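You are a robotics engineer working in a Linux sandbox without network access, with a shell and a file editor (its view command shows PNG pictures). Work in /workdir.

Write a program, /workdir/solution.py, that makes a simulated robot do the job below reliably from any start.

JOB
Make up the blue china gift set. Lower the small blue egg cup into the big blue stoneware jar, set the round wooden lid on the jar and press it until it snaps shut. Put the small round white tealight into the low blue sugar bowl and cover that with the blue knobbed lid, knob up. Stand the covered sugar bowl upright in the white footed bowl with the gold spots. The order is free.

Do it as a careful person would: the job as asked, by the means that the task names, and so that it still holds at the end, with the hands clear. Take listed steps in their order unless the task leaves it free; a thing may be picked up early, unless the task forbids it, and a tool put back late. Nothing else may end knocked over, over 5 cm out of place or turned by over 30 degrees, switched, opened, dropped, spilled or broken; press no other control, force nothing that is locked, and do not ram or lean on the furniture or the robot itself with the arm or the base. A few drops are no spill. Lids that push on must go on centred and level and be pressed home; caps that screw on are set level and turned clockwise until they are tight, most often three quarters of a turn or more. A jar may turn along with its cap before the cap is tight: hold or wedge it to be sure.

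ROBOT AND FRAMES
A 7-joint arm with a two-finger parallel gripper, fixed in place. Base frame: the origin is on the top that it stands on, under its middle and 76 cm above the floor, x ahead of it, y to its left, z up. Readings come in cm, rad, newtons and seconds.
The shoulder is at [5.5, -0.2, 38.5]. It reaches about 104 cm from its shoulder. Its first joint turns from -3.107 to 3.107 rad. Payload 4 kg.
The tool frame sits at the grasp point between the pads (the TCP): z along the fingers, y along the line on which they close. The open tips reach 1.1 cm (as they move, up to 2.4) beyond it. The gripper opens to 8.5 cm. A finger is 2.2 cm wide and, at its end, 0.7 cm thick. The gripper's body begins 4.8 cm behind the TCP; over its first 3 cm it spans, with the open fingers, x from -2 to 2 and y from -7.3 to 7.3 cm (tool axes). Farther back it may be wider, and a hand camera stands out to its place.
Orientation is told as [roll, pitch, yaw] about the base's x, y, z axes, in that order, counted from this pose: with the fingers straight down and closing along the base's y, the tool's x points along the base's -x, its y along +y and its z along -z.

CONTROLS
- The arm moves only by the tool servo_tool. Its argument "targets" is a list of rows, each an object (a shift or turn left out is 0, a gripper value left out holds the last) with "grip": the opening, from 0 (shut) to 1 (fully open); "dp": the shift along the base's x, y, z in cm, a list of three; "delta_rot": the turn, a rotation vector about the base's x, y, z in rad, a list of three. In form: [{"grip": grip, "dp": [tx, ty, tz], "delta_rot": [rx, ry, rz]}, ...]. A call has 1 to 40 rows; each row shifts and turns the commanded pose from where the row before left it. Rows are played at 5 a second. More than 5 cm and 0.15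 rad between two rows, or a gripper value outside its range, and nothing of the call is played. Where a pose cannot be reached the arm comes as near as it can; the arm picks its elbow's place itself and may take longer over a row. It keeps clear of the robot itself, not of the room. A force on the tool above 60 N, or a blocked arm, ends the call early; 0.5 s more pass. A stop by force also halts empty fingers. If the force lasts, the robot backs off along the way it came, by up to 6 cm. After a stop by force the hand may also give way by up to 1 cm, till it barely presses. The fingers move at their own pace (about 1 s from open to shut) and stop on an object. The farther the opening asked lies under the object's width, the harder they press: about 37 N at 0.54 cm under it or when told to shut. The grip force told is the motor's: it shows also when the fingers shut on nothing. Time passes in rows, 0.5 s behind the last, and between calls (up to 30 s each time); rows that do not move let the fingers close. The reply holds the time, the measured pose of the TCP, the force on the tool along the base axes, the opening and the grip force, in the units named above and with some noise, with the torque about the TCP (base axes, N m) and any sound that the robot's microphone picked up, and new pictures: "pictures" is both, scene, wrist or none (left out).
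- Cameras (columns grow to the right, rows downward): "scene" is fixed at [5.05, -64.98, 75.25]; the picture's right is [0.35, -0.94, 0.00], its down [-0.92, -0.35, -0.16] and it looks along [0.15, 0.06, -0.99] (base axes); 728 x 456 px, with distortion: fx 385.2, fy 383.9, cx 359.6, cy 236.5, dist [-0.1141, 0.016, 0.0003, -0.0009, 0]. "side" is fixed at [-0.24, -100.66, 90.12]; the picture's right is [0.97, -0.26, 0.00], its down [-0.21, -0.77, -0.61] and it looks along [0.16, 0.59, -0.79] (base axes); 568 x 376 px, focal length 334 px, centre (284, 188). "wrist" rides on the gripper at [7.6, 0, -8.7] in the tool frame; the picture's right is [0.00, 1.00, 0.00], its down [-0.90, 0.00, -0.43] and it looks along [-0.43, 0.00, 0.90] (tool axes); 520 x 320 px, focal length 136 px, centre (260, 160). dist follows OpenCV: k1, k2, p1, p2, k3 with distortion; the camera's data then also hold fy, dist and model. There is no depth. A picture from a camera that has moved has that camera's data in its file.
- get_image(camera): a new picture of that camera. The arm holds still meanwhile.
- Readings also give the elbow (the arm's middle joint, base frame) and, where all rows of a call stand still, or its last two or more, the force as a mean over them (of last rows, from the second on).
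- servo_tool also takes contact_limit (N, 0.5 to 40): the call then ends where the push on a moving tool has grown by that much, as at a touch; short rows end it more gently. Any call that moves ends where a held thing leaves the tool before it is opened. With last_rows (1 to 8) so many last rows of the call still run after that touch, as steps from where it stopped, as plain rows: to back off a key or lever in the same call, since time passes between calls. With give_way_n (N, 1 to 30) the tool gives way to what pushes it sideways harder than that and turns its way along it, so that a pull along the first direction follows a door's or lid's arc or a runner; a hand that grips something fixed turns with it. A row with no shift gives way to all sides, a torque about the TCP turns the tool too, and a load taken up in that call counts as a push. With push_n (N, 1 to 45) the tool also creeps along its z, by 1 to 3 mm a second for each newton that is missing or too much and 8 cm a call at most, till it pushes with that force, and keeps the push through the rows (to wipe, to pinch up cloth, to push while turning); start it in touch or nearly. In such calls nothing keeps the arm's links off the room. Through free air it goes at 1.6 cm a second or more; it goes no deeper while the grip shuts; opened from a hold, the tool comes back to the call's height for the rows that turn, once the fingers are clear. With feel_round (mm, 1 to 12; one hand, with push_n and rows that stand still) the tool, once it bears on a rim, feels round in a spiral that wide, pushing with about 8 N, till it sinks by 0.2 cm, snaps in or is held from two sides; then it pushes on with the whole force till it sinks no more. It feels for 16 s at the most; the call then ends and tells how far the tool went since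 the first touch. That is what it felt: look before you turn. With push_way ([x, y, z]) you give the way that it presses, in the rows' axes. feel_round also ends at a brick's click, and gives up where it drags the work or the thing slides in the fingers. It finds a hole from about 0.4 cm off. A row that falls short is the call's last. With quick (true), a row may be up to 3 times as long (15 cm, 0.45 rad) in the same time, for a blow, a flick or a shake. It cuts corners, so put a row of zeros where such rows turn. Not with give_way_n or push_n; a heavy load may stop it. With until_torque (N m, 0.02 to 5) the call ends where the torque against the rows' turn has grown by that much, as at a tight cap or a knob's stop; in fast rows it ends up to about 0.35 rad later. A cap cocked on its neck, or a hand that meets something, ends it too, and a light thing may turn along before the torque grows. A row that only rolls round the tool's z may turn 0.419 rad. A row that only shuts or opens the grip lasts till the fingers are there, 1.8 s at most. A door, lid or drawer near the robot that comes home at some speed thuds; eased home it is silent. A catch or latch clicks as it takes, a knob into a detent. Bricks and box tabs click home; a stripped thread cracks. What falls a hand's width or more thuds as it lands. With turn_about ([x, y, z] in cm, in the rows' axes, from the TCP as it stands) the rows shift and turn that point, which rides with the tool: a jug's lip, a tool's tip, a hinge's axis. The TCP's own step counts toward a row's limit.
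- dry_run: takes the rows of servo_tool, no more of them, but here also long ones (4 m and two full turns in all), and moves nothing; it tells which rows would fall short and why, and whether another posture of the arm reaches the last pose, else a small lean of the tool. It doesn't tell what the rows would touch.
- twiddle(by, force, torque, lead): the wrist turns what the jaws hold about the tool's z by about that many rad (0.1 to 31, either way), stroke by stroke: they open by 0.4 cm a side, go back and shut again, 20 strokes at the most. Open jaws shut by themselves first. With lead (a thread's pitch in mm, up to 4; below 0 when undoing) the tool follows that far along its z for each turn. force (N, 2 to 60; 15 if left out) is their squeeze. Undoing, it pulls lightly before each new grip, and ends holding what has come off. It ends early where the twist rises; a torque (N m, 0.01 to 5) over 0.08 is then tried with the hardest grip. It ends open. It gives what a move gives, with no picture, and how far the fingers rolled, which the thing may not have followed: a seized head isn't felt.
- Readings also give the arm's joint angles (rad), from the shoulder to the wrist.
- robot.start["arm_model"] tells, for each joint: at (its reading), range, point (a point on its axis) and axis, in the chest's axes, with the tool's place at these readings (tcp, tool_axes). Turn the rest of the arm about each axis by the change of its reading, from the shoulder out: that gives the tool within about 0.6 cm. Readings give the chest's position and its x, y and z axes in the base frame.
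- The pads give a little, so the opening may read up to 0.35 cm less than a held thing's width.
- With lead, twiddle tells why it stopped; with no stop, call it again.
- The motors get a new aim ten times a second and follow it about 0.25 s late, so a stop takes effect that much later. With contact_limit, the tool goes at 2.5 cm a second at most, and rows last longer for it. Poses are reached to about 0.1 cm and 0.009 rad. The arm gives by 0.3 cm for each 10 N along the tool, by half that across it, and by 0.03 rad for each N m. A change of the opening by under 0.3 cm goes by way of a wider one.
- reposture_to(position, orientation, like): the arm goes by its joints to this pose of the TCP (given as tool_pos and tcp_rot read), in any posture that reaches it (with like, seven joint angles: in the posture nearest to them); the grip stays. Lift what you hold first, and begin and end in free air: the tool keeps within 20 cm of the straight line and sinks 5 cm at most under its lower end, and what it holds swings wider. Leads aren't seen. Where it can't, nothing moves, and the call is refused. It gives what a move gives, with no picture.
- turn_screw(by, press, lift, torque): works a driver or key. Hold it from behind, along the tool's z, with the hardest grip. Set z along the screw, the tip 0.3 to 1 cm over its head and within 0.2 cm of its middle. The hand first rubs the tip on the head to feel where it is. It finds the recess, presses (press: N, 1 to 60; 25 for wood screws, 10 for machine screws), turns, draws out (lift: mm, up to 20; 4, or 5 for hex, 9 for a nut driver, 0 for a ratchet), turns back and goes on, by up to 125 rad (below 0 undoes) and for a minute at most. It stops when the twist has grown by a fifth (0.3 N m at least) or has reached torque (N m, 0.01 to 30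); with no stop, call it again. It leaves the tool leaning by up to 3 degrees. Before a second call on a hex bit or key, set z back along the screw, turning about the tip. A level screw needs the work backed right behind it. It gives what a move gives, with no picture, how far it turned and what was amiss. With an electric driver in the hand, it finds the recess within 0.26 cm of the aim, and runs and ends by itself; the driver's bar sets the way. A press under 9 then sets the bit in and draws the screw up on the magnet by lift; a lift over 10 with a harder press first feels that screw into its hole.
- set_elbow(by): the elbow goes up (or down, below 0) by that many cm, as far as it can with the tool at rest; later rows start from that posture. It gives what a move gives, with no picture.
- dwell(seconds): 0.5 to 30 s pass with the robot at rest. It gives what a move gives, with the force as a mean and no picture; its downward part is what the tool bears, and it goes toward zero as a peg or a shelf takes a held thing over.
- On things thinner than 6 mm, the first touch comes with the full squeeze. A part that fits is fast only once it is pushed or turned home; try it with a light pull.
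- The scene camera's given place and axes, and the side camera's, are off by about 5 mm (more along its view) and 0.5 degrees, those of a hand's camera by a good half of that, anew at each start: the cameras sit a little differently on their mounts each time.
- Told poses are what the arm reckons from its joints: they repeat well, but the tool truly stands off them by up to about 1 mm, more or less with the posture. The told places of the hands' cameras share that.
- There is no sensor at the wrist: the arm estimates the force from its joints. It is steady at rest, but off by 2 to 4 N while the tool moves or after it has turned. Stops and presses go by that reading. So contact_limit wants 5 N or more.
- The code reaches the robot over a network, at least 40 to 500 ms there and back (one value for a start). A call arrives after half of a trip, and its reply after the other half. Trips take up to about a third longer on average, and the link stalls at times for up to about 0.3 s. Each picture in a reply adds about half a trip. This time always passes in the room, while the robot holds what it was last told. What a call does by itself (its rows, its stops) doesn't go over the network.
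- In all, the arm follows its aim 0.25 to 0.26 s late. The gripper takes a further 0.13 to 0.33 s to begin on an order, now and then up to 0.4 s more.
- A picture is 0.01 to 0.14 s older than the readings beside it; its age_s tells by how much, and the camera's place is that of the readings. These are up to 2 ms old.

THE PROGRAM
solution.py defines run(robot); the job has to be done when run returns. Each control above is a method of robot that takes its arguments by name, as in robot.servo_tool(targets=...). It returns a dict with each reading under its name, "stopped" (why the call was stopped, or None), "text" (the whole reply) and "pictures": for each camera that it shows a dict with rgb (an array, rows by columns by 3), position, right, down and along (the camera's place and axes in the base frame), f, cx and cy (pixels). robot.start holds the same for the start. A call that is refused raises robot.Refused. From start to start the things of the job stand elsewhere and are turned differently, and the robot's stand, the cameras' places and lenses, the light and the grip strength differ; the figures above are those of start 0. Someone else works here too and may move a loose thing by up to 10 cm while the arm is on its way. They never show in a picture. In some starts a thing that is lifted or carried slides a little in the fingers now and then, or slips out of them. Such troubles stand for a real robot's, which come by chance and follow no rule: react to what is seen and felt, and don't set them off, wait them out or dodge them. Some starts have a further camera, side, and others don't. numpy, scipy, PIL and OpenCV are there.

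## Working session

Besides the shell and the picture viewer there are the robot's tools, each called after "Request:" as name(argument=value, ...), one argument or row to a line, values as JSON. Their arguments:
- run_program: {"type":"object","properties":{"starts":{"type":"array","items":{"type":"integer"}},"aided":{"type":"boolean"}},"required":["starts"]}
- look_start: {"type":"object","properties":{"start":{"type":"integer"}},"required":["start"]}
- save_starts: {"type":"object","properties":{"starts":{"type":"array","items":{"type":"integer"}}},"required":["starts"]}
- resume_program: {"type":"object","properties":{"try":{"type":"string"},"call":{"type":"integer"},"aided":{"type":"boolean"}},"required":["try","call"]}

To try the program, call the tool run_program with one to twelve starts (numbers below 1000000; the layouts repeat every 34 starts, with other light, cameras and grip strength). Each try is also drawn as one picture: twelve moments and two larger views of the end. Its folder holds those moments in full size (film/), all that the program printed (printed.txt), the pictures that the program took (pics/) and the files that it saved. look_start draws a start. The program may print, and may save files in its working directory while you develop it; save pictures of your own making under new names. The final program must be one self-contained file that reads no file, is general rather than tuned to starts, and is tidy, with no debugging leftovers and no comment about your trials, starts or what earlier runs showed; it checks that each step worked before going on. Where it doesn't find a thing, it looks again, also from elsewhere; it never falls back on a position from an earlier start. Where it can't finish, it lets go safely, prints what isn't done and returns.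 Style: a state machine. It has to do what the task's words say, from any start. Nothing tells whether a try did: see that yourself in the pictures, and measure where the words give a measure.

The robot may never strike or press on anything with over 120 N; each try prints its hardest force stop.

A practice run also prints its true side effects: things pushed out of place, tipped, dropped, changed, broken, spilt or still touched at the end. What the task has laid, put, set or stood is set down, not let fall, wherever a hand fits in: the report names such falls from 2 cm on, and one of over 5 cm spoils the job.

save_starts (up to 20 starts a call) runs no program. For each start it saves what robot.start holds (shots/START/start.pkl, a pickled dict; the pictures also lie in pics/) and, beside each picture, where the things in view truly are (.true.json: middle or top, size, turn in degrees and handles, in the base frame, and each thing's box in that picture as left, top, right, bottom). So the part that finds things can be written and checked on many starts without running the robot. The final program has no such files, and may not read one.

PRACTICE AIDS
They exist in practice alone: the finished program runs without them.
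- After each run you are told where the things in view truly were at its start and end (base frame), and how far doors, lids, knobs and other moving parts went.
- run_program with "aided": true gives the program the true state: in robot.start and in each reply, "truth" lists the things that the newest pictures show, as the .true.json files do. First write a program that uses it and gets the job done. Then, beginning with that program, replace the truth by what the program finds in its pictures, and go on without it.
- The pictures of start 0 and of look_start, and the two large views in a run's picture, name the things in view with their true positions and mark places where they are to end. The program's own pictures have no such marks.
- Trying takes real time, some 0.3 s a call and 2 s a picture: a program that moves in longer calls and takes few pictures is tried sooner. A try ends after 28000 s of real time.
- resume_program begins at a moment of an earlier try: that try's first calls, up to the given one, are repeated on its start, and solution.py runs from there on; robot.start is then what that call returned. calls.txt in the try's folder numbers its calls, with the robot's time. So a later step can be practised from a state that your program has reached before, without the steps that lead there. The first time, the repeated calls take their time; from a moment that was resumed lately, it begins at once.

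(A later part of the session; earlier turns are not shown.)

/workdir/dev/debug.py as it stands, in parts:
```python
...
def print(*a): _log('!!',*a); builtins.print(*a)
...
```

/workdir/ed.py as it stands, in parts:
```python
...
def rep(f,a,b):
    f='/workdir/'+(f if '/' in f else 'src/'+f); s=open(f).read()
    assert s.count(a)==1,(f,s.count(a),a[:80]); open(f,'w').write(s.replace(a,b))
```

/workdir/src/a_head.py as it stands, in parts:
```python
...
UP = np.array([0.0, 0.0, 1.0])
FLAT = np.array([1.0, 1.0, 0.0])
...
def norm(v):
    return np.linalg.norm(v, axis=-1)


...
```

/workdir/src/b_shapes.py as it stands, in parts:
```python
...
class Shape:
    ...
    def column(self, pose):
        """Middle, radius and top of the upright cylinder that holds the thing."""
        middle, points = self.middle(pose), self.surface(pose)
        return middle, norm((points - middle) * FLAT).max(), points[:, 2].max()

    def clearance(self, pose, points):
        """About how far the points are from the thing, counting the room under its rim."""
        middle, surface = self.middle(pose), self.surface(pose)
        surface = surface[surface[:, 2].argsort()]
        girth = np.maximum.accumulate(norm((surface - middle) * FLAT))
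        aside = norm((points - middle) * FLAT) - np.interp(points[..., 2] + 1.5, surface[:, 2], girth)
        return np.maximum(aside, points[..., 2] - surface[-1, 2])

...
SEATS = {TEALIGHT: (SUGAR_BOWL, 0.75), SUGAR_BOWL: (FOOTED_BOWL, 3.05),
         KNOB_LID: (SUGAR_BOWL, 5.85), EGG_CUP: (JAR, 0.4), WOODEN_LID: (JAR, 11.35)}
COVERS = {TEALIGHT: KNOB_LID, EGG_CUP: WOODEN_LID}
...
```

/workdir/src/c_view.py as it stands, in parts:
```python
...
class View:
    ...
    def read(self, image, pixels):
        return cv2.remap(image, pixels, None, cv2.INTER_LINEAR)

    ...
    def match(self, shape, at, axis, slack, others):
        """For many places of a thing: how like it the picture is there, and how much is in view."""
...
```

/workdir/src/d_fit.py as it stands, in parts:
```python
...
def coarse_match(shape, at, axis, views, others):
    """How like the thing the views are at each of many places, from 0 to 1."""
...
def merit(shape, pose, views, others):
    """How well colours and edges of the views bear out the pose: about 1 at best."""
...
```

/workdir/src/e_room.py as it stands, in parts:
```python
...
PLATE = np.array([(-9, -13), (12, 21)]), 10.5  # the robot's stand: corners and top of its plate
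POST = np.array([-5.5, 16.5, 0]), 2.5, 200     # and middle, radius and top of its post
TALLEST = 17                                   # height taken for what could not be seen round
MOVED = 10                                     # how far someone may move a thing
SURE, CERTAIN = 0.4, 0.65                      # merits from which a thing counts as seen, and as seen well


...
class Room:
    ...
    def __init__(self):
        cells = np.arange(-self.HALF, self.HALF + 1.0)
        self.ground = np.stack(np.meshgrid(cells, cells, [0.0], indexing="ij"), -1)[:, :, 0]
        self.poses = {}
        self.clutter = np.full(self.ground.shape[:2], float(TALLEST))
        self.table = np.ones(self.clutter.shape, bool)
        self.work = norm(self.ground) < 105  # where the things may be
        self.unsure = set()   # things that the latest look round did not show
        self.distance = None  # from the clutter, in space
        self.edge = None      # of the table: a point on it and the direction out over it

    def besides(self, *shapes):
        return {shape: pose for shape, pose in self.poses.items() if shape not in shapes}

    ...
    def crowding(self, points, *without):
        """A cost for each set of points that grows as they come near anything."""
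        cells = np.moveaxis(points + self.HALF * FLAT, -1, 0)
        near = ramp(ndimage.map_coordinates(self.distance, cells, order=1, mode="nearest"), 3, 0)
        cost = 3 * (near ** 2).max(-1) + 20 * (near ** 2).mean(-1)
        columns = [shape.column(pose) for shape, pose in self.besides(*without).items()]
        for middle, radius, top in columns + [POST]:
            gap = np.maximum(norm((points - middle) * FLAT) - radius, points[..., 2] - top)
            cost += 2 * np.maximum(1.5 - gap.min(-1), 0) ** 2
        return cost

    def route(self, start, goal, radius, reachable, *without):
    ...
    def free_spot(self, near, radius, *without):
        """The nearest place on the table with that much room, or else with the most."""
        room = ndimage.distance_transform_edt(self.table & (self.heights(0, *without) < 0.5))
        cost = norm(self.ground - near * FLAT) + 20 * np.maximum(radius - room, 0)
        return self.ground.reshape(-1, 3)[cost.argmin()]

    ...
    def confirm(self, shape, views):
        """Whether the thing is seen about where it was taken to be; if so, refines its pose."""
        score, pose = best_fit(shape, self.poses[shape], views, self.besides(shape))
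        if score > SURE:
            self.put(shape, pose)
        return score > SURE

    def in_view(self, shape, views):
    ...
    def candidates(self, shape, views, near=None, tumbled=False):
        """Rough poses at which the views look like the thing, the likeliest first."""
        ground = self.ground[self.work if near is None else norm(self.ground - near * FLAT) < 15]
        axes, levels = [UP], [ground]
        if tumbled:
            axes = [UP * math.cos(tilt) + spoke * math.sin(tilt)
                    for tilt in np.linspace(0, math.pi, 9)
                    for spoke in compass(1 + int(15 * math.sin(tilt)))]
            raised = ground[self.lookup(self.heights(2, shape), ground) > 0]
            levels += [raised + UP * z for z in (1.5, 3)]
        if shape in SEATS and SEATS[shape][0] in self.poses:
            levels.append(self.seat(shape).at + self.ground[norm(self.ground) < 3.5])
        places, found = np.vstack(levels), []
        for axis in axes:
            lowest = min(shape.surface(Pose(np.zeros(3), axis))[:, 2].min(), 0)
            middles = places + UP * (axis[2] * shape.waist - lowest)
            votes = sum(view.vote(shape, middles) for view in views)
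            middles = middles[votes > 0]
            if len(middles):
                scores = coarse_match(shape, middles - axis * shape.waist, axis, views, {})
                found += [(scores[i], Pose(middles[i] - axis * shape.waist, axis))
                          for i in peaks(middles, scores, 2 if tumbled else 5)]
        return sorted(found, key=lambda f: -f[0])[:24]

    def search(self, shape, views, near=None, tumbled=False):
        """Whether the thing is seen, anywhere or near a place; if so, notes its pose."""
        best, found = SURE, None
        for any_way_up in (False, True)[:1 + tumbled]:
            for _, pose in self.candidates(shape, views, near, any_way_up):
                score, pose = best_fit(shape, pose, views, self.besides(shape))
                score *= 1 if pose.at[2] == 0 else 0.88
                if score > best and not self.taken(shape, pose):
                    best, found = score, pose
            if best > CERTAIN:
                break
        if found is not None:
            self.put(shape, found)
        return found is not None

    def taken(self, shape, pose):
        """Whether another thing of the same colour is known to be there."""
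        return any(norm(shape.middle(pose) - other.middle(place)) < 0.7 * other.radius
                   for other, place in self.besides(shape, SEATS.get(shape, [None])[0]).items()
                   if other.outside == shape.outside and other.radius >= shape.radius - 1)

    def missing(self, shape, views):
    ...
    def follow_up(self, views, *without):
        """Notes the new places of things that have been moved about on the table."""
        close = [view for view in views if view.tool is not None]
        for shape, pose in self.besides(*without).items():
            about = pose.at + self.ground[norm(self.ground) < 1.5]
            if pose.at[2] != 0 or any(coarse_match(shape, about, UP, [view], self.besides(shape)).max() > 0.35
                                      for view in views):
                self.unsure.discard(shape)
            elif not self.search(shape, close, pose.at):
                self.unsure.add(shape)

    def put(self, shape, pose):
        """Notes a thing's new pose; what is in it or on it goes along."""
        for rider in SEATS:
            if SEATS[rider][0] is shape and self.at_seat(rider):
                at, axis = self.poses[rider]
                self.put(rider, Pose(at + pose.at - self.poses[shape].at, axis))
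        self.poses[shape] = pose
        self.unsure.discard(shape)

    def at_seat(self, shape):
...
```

```bash
cd /workdir && sed -n 401,800p src/g_job.py; cat dev/debug.py; cat mk.sh; ls dev
```

```text
        self.visits.clear()
        order = list(STEPS)
        bowl = room.poses.get(SUGAR_BOWL)
        if bowl is not None and (bowl.axis[2] < 0.98 or norm((bowl.at - self.arm.shoulder) * FLAT) > 75):
            order[:2] = SUGAR_BOWL, TEALIGHT
        first = {KNOB_LID: (TEALIGHT, SUGAR_BOWL), WOODEN_LID: (EGG_CUP,)}
        for thing in order:
            if not self.done(thing) and self.tries[thing] < TRIES and all(map(self.done, first.get(thing, ()))):
                self.thing = thing
                self.tries[thing] += 1
                known = thing in room.poses and SEATS[thing][0] in room.poses
                return self.begin() if known else State.FIND
        return State.FINISH

    def begin(self):
        if self.thing is not WOODEN_LID:
            return State.GRASP
        return State.CENTRE if self.room.at_seat(WOODEN_LID) else State.SLIDE

    def find(self):
        self.locate(SEATS[self.thing][0])
        self.locate(self.thing)
        return State.CHOOSE if self.done(self.thing) else self.begin()

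    def grasp(self):
        arm, room, thing = self.arm, self.room, self.thing
        before = room.poses[thing]
        fallen = before.axis[2] < 0.7
        self.grip, p, R = self.plan_grasp(fallen)
        self.travel(p + 9 * UP, R, gap=self.grip.wide)
        views = [self.look()]
        if before.at[2] == 0:
            there = room.confirm(thing, views) or room.search(thing, views, before.at)
        else:
            there = not room.missing(thing, views)
        if not there:
            self.locate(thing)
        room.follow_up(views + self.look_from_afar(), thing)
        shift = thing.middle(room.poses[thing]) - thing.middle(before)
        if norm(shift) > 0.7 or room.poses[thing].axis @ before.axis < 0.98:
            return State.GRASP
        p = p + shift
        arm.move(p * FLAT + arm.p * UP, R)
        if (arm.creep(p, R) or 0) > 0.3:
            raise Mishap(f"the fingers met something on the way to the {thing.name}")
        arm.grip(0)
        self.take_hold(room.poses[thing])
        self.fly([(arm.p + 0.8 * UP, R)])
        self.fly([(arm.p + 1.0 * UP, R)])
        if fallen:
            return State.STAND
        if thing not in LOWERED:
            self.measure_held([self.look()])
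        return State.CARRY

    def hover(self, p, R):
        """From a pose that puts the thing down, back to where it hangs clear over its holder."""
        holder = SEATS[self.thing][0]
        back = -R[:, 2] if self.thing in LOWERED else UP
        rise = holder.column(self.room.poses[holder])[2] + 2 - (p + R @ self.held.at)[2]
        return p + back * rise / back[2], back

    def carry(self):
        room, holder = self.room, SEATS[self.thing][0]
        aim = room.seat(self.thing).at
        p, R = self.best(*self.placings(self.held, self.grip))
        over, _ = self.hover(p, R)
        if norm((over - self.arm.p) * FLAT) < 7:
            self.travel(over - 7 * unit(R[:, 0] * FLAT), R)
        else:
            path = self.low_course(over, R)
            left = norm(np.array([place - over for place, _ in path]) * FLAT)
            self.fly(path[:max(np.argmax(left < 7), 1)])
        views = [self.look()]
        base = room.stack(holder)[0]
        if not (room.confirm(base, views) or room.search(base, views, aim)):
            self.locate(base)
        if holder is not base and room.in_view(holder, views) > 0.8 and room.missing(holder, views):
            self.locate(holder)
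        if norm(room.seat(self.thing).at - aim) > 1:
            return State.CARRY
        self.travel(over, R)
        views = [self.look()]
        self.measure_held(views)
        if room.missing(base, views):
            self.locate(base)
            if norm(room.seat(self.thing).at - aim) > 1:
                return State.CARRY
            self.travel(over, R)
        return State.SET_DOWN

    def set_down(self):
        arm, thing = self.arm, self.thing
        places, axes, _, _ = self.placings(self.held, self.grip)
        k = np.einsum("nij,ij->n", axes, arm.R).argmax()
        p, R = places[k], axes[k]
        over, back = self.hover(p, R)
        arm.move(over * FLAT + arm.p * UP, R)
        for stop in over, p + 1.2 * back:
            short = arm.creep(stop, R) or 0
            self.keep_hold()
            if short > 0.8:
                raise Mishap(f"the {thing.name} met something on the way down")
        if thing is TEALIGHT:
            arm.creep(p, R, 0.2, slack=0.5)
            self.drop_tealight(back)
        else:
            if arm.creep(p - 0.9 * back, R, 0.15, slack=1.2, limit=5) is None:
                self.keep_hold()
                raise Mishap(f"nothing bore the {thing.name} where it should")
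            self.let_go(self.grip.loose)
        arm.move(over, R, step=0.7)
        return State.CHECK

    def drop_tealight(self, back):
        """The bowl's neck leaves the fingers little play: tries higher up if they can't let go."""
        arm = self.arm
        self.let_go(self.grip.loose)
        for rise in (2.0, 0.8):
            arm.grip(self.grip.width - 1)
            if arm.gap < self.grip.width - 0.6:
                break
            arm.move(arm.p + rise * back, step=0.5)
            arm.grip(self.grip.loose)
        self.room.put(TEALIGHT, self.room.seat(TEALIGHT))

    def stand(self):
        self.put_aside()
        self.locate(self.thing)
        return State.GRASP

    def put_aside(self):
        arm, room, thing = self.arm, self.room, self.thing
        spot = room.free_spot(thing.middle(room.poses[thing]), thing.bound + 3, *self.load())
        p, R = self.best(*self.standings(self.held, self.grip, spot))
        self.travel(p + 2 * UP, R)
        arm.creep(p - UP, R, 0.3, slack=1.5)
        self.let_go(self.grip.loose)
        arm.move(arm.p + 5 * UP, step=0.7)

    def plan_pinch(self):
        """Where on the table's edge, and from which side, the arm can best take the wooden lid."""
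        arm, room = self.arm, self.room
        lid = room.poses[WOODEN_LID].at * FLAT
        point, out = room.edge
        hand = math.copysign(1, (lid - arm.shoulder) @ np.cross(out, UP))
        along = hand * np.cross(out, UP)
        heights = room.heights(WOODEN_LID.radius + 0.5, WOODEN_LID)
        least, plan = np.inf, None
        for shift, slant in product(sorted(range(-32, 33, 4), key=abs), np.radians([20, 10, 30, 38])):
            inset = min(2.3, 2.9 * math.cos(slant) - 1.1 * math.sin(slant))
            spot = lid + shift * along + ((point - lid) @ out - inset) * out
            ahead = along * math.sin(slant) - out * math.cos(slant)
            poses = [side_pose(spot - 8 * ahead - UP, ahead, hand, 20, 5),
                     side_pose(spot - 3 * ahead + 2 * UP, ahead, hand, 15, 5)]
            points = np.array([p + hand_points(5) @ R.T for p, R in poses])
            cost = (0.1 * abs(shift) + abs(slant - 0.35) + room.crowding(points, WOODEN_LID).sum()
                    + 10 * (room.lookup(heights, np.linspace(lid, spot, 20)) > 1).mean())
            if cost >= least:
                continue
            joints = np.array([bearing(arm.wrist(*poses[0])), 1.2, 0, 1.2, 1.2 * hand, 1.5, -1.4 * hand])
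            for pose in poses:
                joints, margin = arm.chain.solve(*pose, joints)
                cost += 20 * max(0.08 - margin, 0) if margin >= 0 else np.inf
            if cost < least:
                least, plan = cost, Pinch(spot, ahead, hand, joints)
        if plan is None:
            raise Mishap("no place on the table's edge suits the wooden lid")
        return plan

    def look_at_lid(self):
        room = self.room
        at = room.poses[WOODEN_LID].at
        self.travel(*self.vantage(at + 20 * UP + 3 * room.edge[1], np.linspace(-2.4, 2.4, 13)), gap=4.2)
        views = [self.look()]
        room.follow_up(views)
        if not room.confirm(WOODEN_LID, views):
            self.locate(WOODEN_LID)
        room.fit_edge(at, views, 20)

    def touch_lid(self, tips, line):
        """Puts the fingertips on the wooden lid, one to each side of a line through tips."""
        p, R = self.upright_hand(tips, line, SPREAD, WOODEN_LID, *self.room.stack(WOODEN_LID))
        self.travel(p + 3 * UP, R, gap=SPREAD)
        if self.room.missing(WOODEN_LID, [self.look()]):
            raise Mishap("the wooden lid is not where it was")
        short = self.arm.creep(p - 0.8 * UP, R, 0.2, slack=1.1, limit=5)
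        if short is None or short > 1.5:
            raise Mishap("the fingertips did not come down on the wooden lid")

    def slide(self):
        arm, room = self.arm, self.room
        self.look_at_lid()
        lid = room.poses[WOODEN_LID]
        if lid.axis[2] < 0.8:
            raise Mishap("the wooden lid does not lie the right way up")
        self.approach = self.plan_pinch()
        way = (self.approach.spot - lid.at) * FLAT
        if norm(way) < 0.45:
            return State.PINCH
        self.touch_lid(WOODEN_LID.top(lid) - room.edge[1], way)
        arm.move(arm.p - 0.2 * UP)
        arm.move(arm.p + way + 0.3 * unit(way), step=0.7)
        arm.move(arm.p + 3 * UP, step=0.7)
        room.put(WOODEN_LID, Pose(self.approach.spot * FLAT, UP))
        return State.SLIDE

    def pinch(self):
        arm, room = self.arm, self.room
        _, ahead, hand, joints = self.approach
        lid = room.poses[WOODEN_LID].at
        point, out = room.edge
        room_left = (point - lid) @ out + 1.1 * norm(np.cross(ahead, out)) + 0.3
        depth = min(1.8, (5.1 - room_left / -(ahead @ out)) / 0.94)

        def under(raised, pitch, gap=5.0):
            """The lower finger under the lid, whose near side it has raised by so many degrees."""
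            tilt, down = math.radians(raised), math.radians(pitch)
            tip = (lid + ahead * (5.1 - 10.2 * math.cos(tilt) + depth * math.cos(down))
                   + UP * (10.2 * math.sin(tilt) - depth * math.sin(down)))
            return side_pose(tip, ahead, hand, pitch, gap)

        outside, R = side_pose(lid - 8 * ahead - UP, ahead, hand, 20, 5)
        arm.move(arm.within_reach(arm.p * FLAT + 26 * UP, arm.R), step=3.5, gap=5)
        arm.reposture(outside + 23 * UP, R, arm.chain.solve(outside + 23 * UP, R, joints)[0])
        arm.move(outside + 7 * UP, R, step=3)
        if room.missing(WOODEN_LID, [self.look()]):
            raise Mishap("the wooden lid is no longer at the table's edge")
        for pose in (outside, R), under(-2, 20):
            if (arm.creep(*pose, limit=8) or 0) > 0.4:
                raise Mishap("the fingers met something on the way under the wooden lid")
        lifting = [under(0, 20), under(8, 18), under(15, 15)]
        arm.follow(lifting, 0.5)
        arm.move(*under(15, 15, 2.7), step=0.3, gap=0)
        arm.grip(0)
        self.way_back = lifting[::-1] + [under(-2, 20), (outside, R)]
        self.grip = Grip(0, 0, depth, 2.7, 5, 3.7)
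        axis = arm.R[:, 1] * np.sign(arm.R[2, 1])
        middle = arm.p + (tip_reach(2.7) + LID_BEYOND_TIPS) * arm.R[:, 2]
        self.take_hold(Pose(middle - WOODEN_LID.waist * axis, axis))
        arm.move(*side_pose(lid - 2 * ahead + 8 * UP, ahead, hand, 13, 2.7), step=1)
        self.keep_hold()
        return State.LAY

    def plan_lay(self):
        """The direction from which the pinched lid is brought over the jar."""
        arm, hand = self.arm, self.approach.hand
        rim = JAR.top(self.room.poses[JAR])
        options = []
        for swing in np.radians(np.arange(-30, 61, 10)):
            ahead = turn(UP * hand * swing) @ self.approach.ahead
            poses = [side_pose(rim - 15 * ahead + 2 * UP, ahead, hand, 0, 2.7),
                     side_pose(rim - 9 * ahead, ahead, hand, 0, 3.7),
                     side_pose(rim - 6 * ahead, ahead, hand, 0, 3.7)]
            points = np.array([p + hand_points(3.7) @ R.T for p, R in poses])
            cost, joints = 0.3 * abs(swing) + self.room.crowding(points, WOODEN_LID, JAR).sum(), arm.joints
            for pose in poses:
                joints, margin = arm.chain.solve(*pose, joints)
                cost += 10 * max(0.15 - margin, 0) if margin >= 0 else np.inf
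            options.append((cost, ahead))
        cost, ahead = min(options, key=lambda option: option[0])
        if not np.isfinite(cost):
            raise Mishap("the jar is out of reach from the side")
        return ahead

    def lay(self):
        arm, room = self.arm, self.room
        ahead, aim = self.plan_lay(), room.poses[JAR].at

        def before_jar(distance, height):
            tip = JAR.top(room.poses[JAR]) - distance * ahead + height * UP
            return side_pose(tip, ahead, self.approach.hand, 0, 2.7)

        p, R = before_jar(15, 2)
        self.fly([(arm.p * FLAT + (p[2] + 1) * UP, arm.R), (p, R)])
        views = [self.look()]
        if room.missing(JAR, views) and not room.search(JAR, views, aim):
            raise Mishap("the jar is not where it was")
        if norm(room.poses[JAR].at - aim) > 1:
            return State.LAY
        self.fly([before_jar(6, 1.5)])
        views = [self.look()]
        if room.missing(JAR, views) and room.search(JAR, views, aim) and norm(room.poses[JAR].at - aim) > 1:
            return State.LAY
        short = arm.creep(*before_jar(6, -0.7), 0.2, slack=1.0, limit=5)
        self.keep_hold()
        if short is None or short > 1.6:
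            raise Mishap("the jar's rim did not bear the wooden lid")
        self.let_go(self.grip.loose)
        arm.move(arm.p - 3.5 * ahead, step=0.7)
        self.point_down()
        return State.CENTRE

    def centre(self):
        arm, room = self.arm, self.room
        views = self.look_round(room.seat(WOODEN_LID).at + 4 * UP)
        if not (room.confirm(WOODEN_LID, views) or room.search(WOODEN_LID, views, room.poses[JAR].at)):
            raise Mishap("the wooden lid is not on the jar")
        if not room.at_seat(WOODEN_LID):
            return State.SLIDE
        lid = room.poses[WOODEN_LID]
        way = (room.poses[JAR].at - WOODEN_LID.middle(lid)) * FLAT
        if between(lid.axis, UP) > math.radians(8.5):  # its low side has dipped under the rim
            way = unit(lid.axis * FLAT) * max(norm(way), 0.5)
        if norm(way) < 0.35:
            return State.PRESS
        # Borne down on its trailing side, the lid stays level till it is over the mouth.
        self.touch_lid(WOODEN_LID.top(lid) - 2.5 * align(UP, lid.axis) @ unit(way), way)
        arm.follow([(arm.p + 1.2 * way + 0.4 * unit(way), arm.R)], 0.15, push_n=8)
        arm.move(arm.p + 3 * UP, step=0.7)
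        room.put(WOODEN_LID, Pose(room.seat(WOODEN_LID).at + 0.45 * UP, UP))
        return State.CENTRE

    def press(self):
        arm, lid = self.arm, self.room.poses[WOODEN_LID]
        line = lid.axis * FLAT + 0.02 * arm.R[:, 0]
        self.touch_lid(WOODEN_LID.top(lid) - 10 * align(UP, lid.axis) @ (lid.axis * FLAT), line)
        idle = arm.force[2]
        for _ in range(8):
            arm.move(arm.p - 0.35 * UP + (not arm.snapped) * 1.5 * lid.axis * FLAT, step=0.2)
            if arm.force[2] - idle > (15 if arm.snapped else 30):
                break
        arm.move(arm.p + 4 * UP, step=0.7)
        return State.CHECK

    def check(self):
        """Looks over the holder and all that should be in it or on it."""
        room, thing = self.room, self.thing
        holder = SEATS[thing][0]
        views = self.look_round(holder.top(room.poses[holder]) + UP)
        room.follow_up(views, thing)
        shapes = [thing] if thing in COVERS.values() else [holder, thing]
        if thing is SUGAR_BOWL and room.at_seat(TEALIGHT):
            shapes.append(TEALIGHT)
        for shape in shapes:
            if not (room.confirm(shape, views) or room.search(shape, views, room.poses[shape].at)):
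                self.locate(shape)
        if thing is WOODEN_LID:
            _, above, tilt = room.misfit(thing)
            self.pressed_home = (room.at_seat(thing) and above < 0.4 and tilt < math.radians(3.5)
                                 and (self.arm.snapped or self.tries[thing] > 2))
        return State.CHOOSE

    def free_hand(self):
        """Sets down what is held, and gets the hand up and clear."""
        arm = self.arm
        if self.held is not None and self.visits[State.RECOVER] > 2:
            arm.creep(arm.p * FLAT)
            self.let_go(self.grip.loose)
        elif self.held is not None and self.thing is WOODEN_LID:
            (p, R), height = self.way_back[0], (arm.p[2] + 2) * UP
            self.fly([(arm.p * FLAT + height, arm.R), (p * FLAT + height, R), (p, R)])
            arm.creep(p - 1.2 * UP, R)
            self.let_go(self.grip.wide)
            arm.follow(self.way_back[1:], 0.5)
        elif self.held is not None:
            self.put_aside()
        self.point_down()

    def recover(self):
        self.free_hand()
        if self.thing is None:
            return State.SURVEY if self.visits[State.SURVEY] < 4 else State.FINISH
        if self.visits[State.RECOVER] == 1 and self.thing in self.room.poses:
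            self.locate(self.thing)
        return State.CHOOSE

    def finish(self):
        self.free_hand()
        self.arm.grip(FULL_GAP)
        return State.END


def run(robot):
    Job(robot).run()


# ======== development harness (not part of the final program)
import pickle, time, traceback, builtins
np.set_printoptions(precision=2, suppress=True, linewidth=200)
_TN={'blue egg cup':EGG_CUP,'stoneware jar':JAR,'lid':WOODEN_LID,'tealight':TEALIGHT,'sugar bowl':SUGAR_BOWL,'sugar bowl lid':KNOB_LID,'footed bowl':FOOTED_BOWL}
_LOG=[]; _PICS=[]; _T={}; _CALLS=[]
def _log(*a): _LOG.append(' '.join(str(x) for x in a))
def print(*a): _log('!!',*a); builtins.print(*a)
def _cmp(shape,pose):
    m=pose.at+pose.axis*(shape.height/2 if shape is not TEALIGHT else .85); t=_T.get(shape)
    return '%s %s tilt %.1f'%(shape.name,m,np.degrees(between(pose.axis,UP)))+(' | err %s true tilt %s'%(m-t['centre'],t['tilt']) if t else '')
class _Spy:
    def __init__(s,r): s.r=r; s.Refused=r.Refused; s.start=r.start; s.note(r.start); _CALLS.append(('start',{},r.start))
    def note(s,rep):
        for t in rep.get('truth') or []:
            if t['name'] in _TN: _T[_TN[t['name']]]=t
    def __getattr__(s,n):
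        def f(**k):
            rep=getattr(s.r,n)(**k); s.note(rep); _CALLS.append((n,k,rep))
            if n=='get_image': _log('   pic',len(_PICS),k['camera'])
            else:
                ex={a:b for a,b in rep.items() if a in('heard',) or 'reach' in a or 'short' in a}
                _log('     #%d'%(len(_CALLS)-1),n[:5],len(k.get('targets',[])),'L' if 'contact_limit' in k else '','t',rep['time_s'],rep['tool_pos'],'F',rep['ft_force'],'gap',rep['finger_gap'],(rep['stopped'] or '')[8:48],ex or '')
            return rep
        return f
def _wrap(cls,n,after=None,before=None):
    f=getattr(cls,n)
    def g(s,*a,**k):
        if before: before(s,*a,**k)
        r=f(s,*a,**k)
        if after: after(s,r,*a,**k)
        return r
    setattr(cls,n,g)
for _s in State:
    if _s is not State.END: _wrap(Job,_s.name.lower(),before=lambda j,_s=_s:_log('==',_s.name,j.thing and j.thing.name,'cpu %.0f'%time.process_time()))
_wrap(Job,'locate',before=lambda j,sh:_log(' = locate',sh.name))
def _m(r,sh,v): return 'merit %.2f view %.2f '%(merit(sh,r.poses[sh],v,r.besides(sh)),r.in_view(sh,v))+_cmp(sh,r.poses[sh]) if sh in r.poses else sh.name
for _n in ('confirm','search'): _wrap(Room,_n,lambda r,res,sh,v,*a,_n=_n,**k:(res or traceback.extract_stack()[-3].name!='follow_up') and _log('  ',_n,res,_m(r,sh,v)))
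_wrap(Room,'missing',lambda r,res,sh,v:(res or traceback.extract_stack()[-3].name!='follow_up') and _log('   missing',res,_m(r,sh,v)))
_wrap(Room,'follow_up',lambda r,res,v,*a:_log('   follow_up unsure',[s.name for s in r.unsure],'stale',[s.name for s in r.besides(*a) if s in _T and norm((s.middle(r.poses[s])-_T[s]['centre'])[:2])>1.5]))
_wrap(Job,'view',lambda j,v,c,p:_PICS.append((str(len(_PICS)),c,p,j.arm.p,j.arm.R,list(_T.values()),j.arm.gap)))
_wrap(Job,'plan_grasp',lambda j,r,f:_log('   plan',r[1],'att',j.arm.attitude(r[1],r[2]),'fallen' if f else ''))
_wrap(Job,'plan_pinch',lambda j,r:_log('   pinch',r))
_wrap(Job,'check',lambda j,r:_log('   misfit',np.array(j.room.misfit(j.thing))*[1,1,57.3]))
def run(robot):
    job=Job(_Spy(robot))
    try: job.run()
    except Exception: print(traceback.format_exc()[-900:])
    finally:
        _log('mount',job.mount)
        open('log.txt','w').write('\n'.join(_LOG)+'\n'); pickle.dump(_PICS,open('log.pkl','wb')); pickle.dump(job.mount,open('mount.pkl','wb')); pickle.dump(_CALLS,open('calls.pkl','wb'))
#!/bin/sh
# mk.sh [debug]: builds solution.py from src/
cd /workdir; cat src/[a-g]_*.py > solution.py; for x in "$@"; do cat dev/$x.py >> solution.py; done; python -c "import solution"
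base.py
debug.py
e1.py
e2.py
e3.py
e4.py
e5.py
e6.py
e7.py
kin.py
lidonly.py
sol_v1_debug.txt
```

```bash
cd /workdir && cat > /tmp/e.py <<'EOF'
from ed import rep
# --- room
rep('e_room.py','''        self.unsure = set()   # things that the latest look round did not show
''','''        self.handled = set()  # things that the hand has had, and that may so be in their holders
        self.unsure = set()   # things that were out of sight when the present carry began
''')
rep('e_room.py','''        cost = 3 * (near ** 2).max(-1) + 20 * (near ** 2).mean(-1)
        columns = [shape.column(pose) for shape, pose in self.besides(*without).items()]
        for middle, radius, top in columns + [POST]:
            gap = np.maximum(norm((points - middle) * FLAT) - radius, points[..., 2] - top)
            cost += 2 * np.maximum(1.5 - gap.min(-1), 0) ** 2
        return cost
''','''        gaps = [shape.clearance(pose, points) for shape, pose in self.besides(*without).items()]
        gaps.append(norm((points - POST) * FLAT) - 2.5)
        return (3 * (near ** 2).max(-1) + 20 * (near ** 2).mean(-1)
                + sum(2 * np.maximum(1.5 - gap.min(-1), 0) ** 2 for gap in gaps))
''')
rep('e_room.py','''POST = np.array([-5.5, 16.5, 0]), 2.5, 200     # and middle, radius and top of its post
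''','''POST = np.array([-5.5, 16.5, 0])               # and the foot of its post
''')
rep('e_room.py','''SURE, CERTAIN = 0.4, 0.65                      # merits from which a thing counts as seen, and as seen well
''','''# The merits from which a thing counts as seen: where it is expected, anywhere, and beyond doubt.
LIKELY, SURE, CERTAIN = 0.3, 0.4, 0.65
''')
rep('e_room.py','''        cost = norm(self.ground - near * FLAT) + 20 * np.maximum(radius - room, 0)
''','''        cost = (norm(self.ground - near * FLAT) + 20 * np.maximum(radius - room, 0)
                + 2 * np.maximum(np.abs(norm(self.ground) - 55) - 18, 0))
''')
rep('e_room.py','''        """The nearest place on the table with that much room, or else with the most."""''',
'''        """A place on the table, near by and in easy reach, with about that much room."""''')
rep('e_room.py','''        if score > SURE:
            self.put(shape, pose)
        return score > SURE
''','''        seen = score > (LIKELY if norm(pose.at - self.poses[shape].at) < 0.7 else SURE)
        if seen and not self.belied(shape, pose, views):
            self.put(shape, pose)
            return True
        return False
''')
rep('e_room.py','''        if shape in SEATS and SEATS[shape][0] in self.poses:
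''','''        if shape in self.handled and SEATS[shape][0] in self.poses:
''')
rep('e_room.py','''                if score > best and not self.taken(shape, pose):
''','''                if score > best and not self.taken(shape, pose) and not self.belied(shape, pose, views):
''')
rep('e_room.py','''        return any(norm(shape.middle(pose) - other.middle(place)) < 0.7 * other.radius
                   for other, place in self.besides(shape, SEATS.get(shape, [None])[0]).items()
                   if other.outside == shape.outside and other.radius >= shape.radius - 1)
''','''        holder = SEATS[shape][0] if shape in self.handled else None
        return any(norm(shape.middle(pose) - other.middle(place)) < 0.7 * other.bound
                   for other, place in self.besides(shape, holder).items()
                   if other.outside == shape.outside and other.radius >= shape.radius - 1)

    def belied(self, shape, pose, views):
        """Whether the views still show what a lid would cover if it had that pose."""
        return any(norm((place.at - pose.at) * FLAT) < shape.radius - 1
                   and merit(content, place, views, self.besides(shape, content)) > SURE
                   for content, place in self.poses.items() if COVERS.get(content) is shape)
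''')
rep('e_room.py','''        """Notes the new places of things that have been moved about on the table."""
        close = [view for view in views if view.tool is not None]
        for shape, pose in self.besides(*without).items():
            about = pose.at + self.ground[norm(self.ground) < 1.5]
            if pose.at[2] != 0 or any(coarse_match(shape, about, UP, [view], self.besides(shape)).max() > 0.35
                                      for view in views):
                self.unsure.discard(shape)
            elif not self.search(shape, close, pose.at):
                self.unsure.add(shape)
''','''        """Notes the new places of things that were moved on the table; gives those not seen."""
        close, unseen = [view for view in views if view.tool is not None], set()
        for shape, pose in self.besides(*without).items():
            about = pose.at + self.ground[norm(self.ground) < 1.5]
            matches = (coarse_match(shape, about, UP, [view], self.besides(shape)) for view in views)
            if pose.at[2] == 0 and not (any(match.max() > 0.35 for match in matches)
                                        or self.search(shape, close, pose.at)):
                unseen.add(shape)
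        return unseen
''')
rep('e_room.py','''        self.poses[shape] = pose
        self.unsure.discard(shape)
''','''        self.poses[shape] = pose
        self.unsure.discard(shape)
''')
EOF
python /tmp/e.py 2>&1 || (cp /tmp/e.py ./e_tmp.py && python e_tmp.py); sed -i 's/POST\[0\]/POST/g' src/g_job.py; grep -n POST src/*.py; cat ed.py
cat > mv.py <<'EOF'
import pickle,glob,sys,numpy as np
np.set_printoptions(precision=1,suppress=True)
for d in sorted(sum([glob.glob(a) for a in sys.argv[1:]],[])):
    try: L=open(d+'/log.txt').read().split('\n')
    except: continue
    print(d,[l[3:] for l in L if l.startswith('!!')])
EOF
python mv.py 'runs/018_*'
```

```text
src/e_room.py:5:POST = np.array([-5.5, 16.5, 0])               # and the foot of its post
src/e_room.py:90:        gaps.append(norm((points - POST) * FLAT) - 2.5)
src/g_job.py:125:                p += unit((p - POST) * FLAT) * max(15 - norm((p - POST) * FLAT), 0)
src/g_job.py:234:        share = np.cumsum(ramp(norm(way - POST), 14, 17) + 0.01)
import sys
def rep(f,a,b):
    f='/workdir/'+(f if '/' in f else 'src/'+f); s=open(f).read()
    assert s.count(a)==1,(f,s.count(a),a[:80]); open(f,'w').write(s.replace(a,b))
runs/018_start10 ['The gift set is made up.']
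runs/018_start11 ['grasp: the knobbed lid is not in the fingers', 'set_down: the egg cup is not in the fingers', 'The gift set is made up.']
runs/018_start12 ['grasp: the knobbed lid is not in the fingers', 'The gift set is made up.']
runs/018_start2 ['grasp: the tealight is not in the fingers', 'grasp: the fingers met something on the way to the tealight', 'grasp: the fingers met something on the way to the tealight', 'The gift set is made up.']
runs/018_start4 ['The gift set is made up.']
runs/018_start5 ['carry: the sugar bowl is not in the fingers', 'The gift set is made up.']
runs/018_start6 ['The gift set is made up.']
runs/018_start7 ['The gift set is made up.']
runs/018_start8 ['grasp: the knobbed lid is not in the fingers', 'carry: the knobbed lid is not in the fingers', 'The gift set is made up.']
runs/018_start9 ['grasp: the tealight is not in the fingers', 'slide: the arm did not get where it was sent', 'The gift set is made up.']
```

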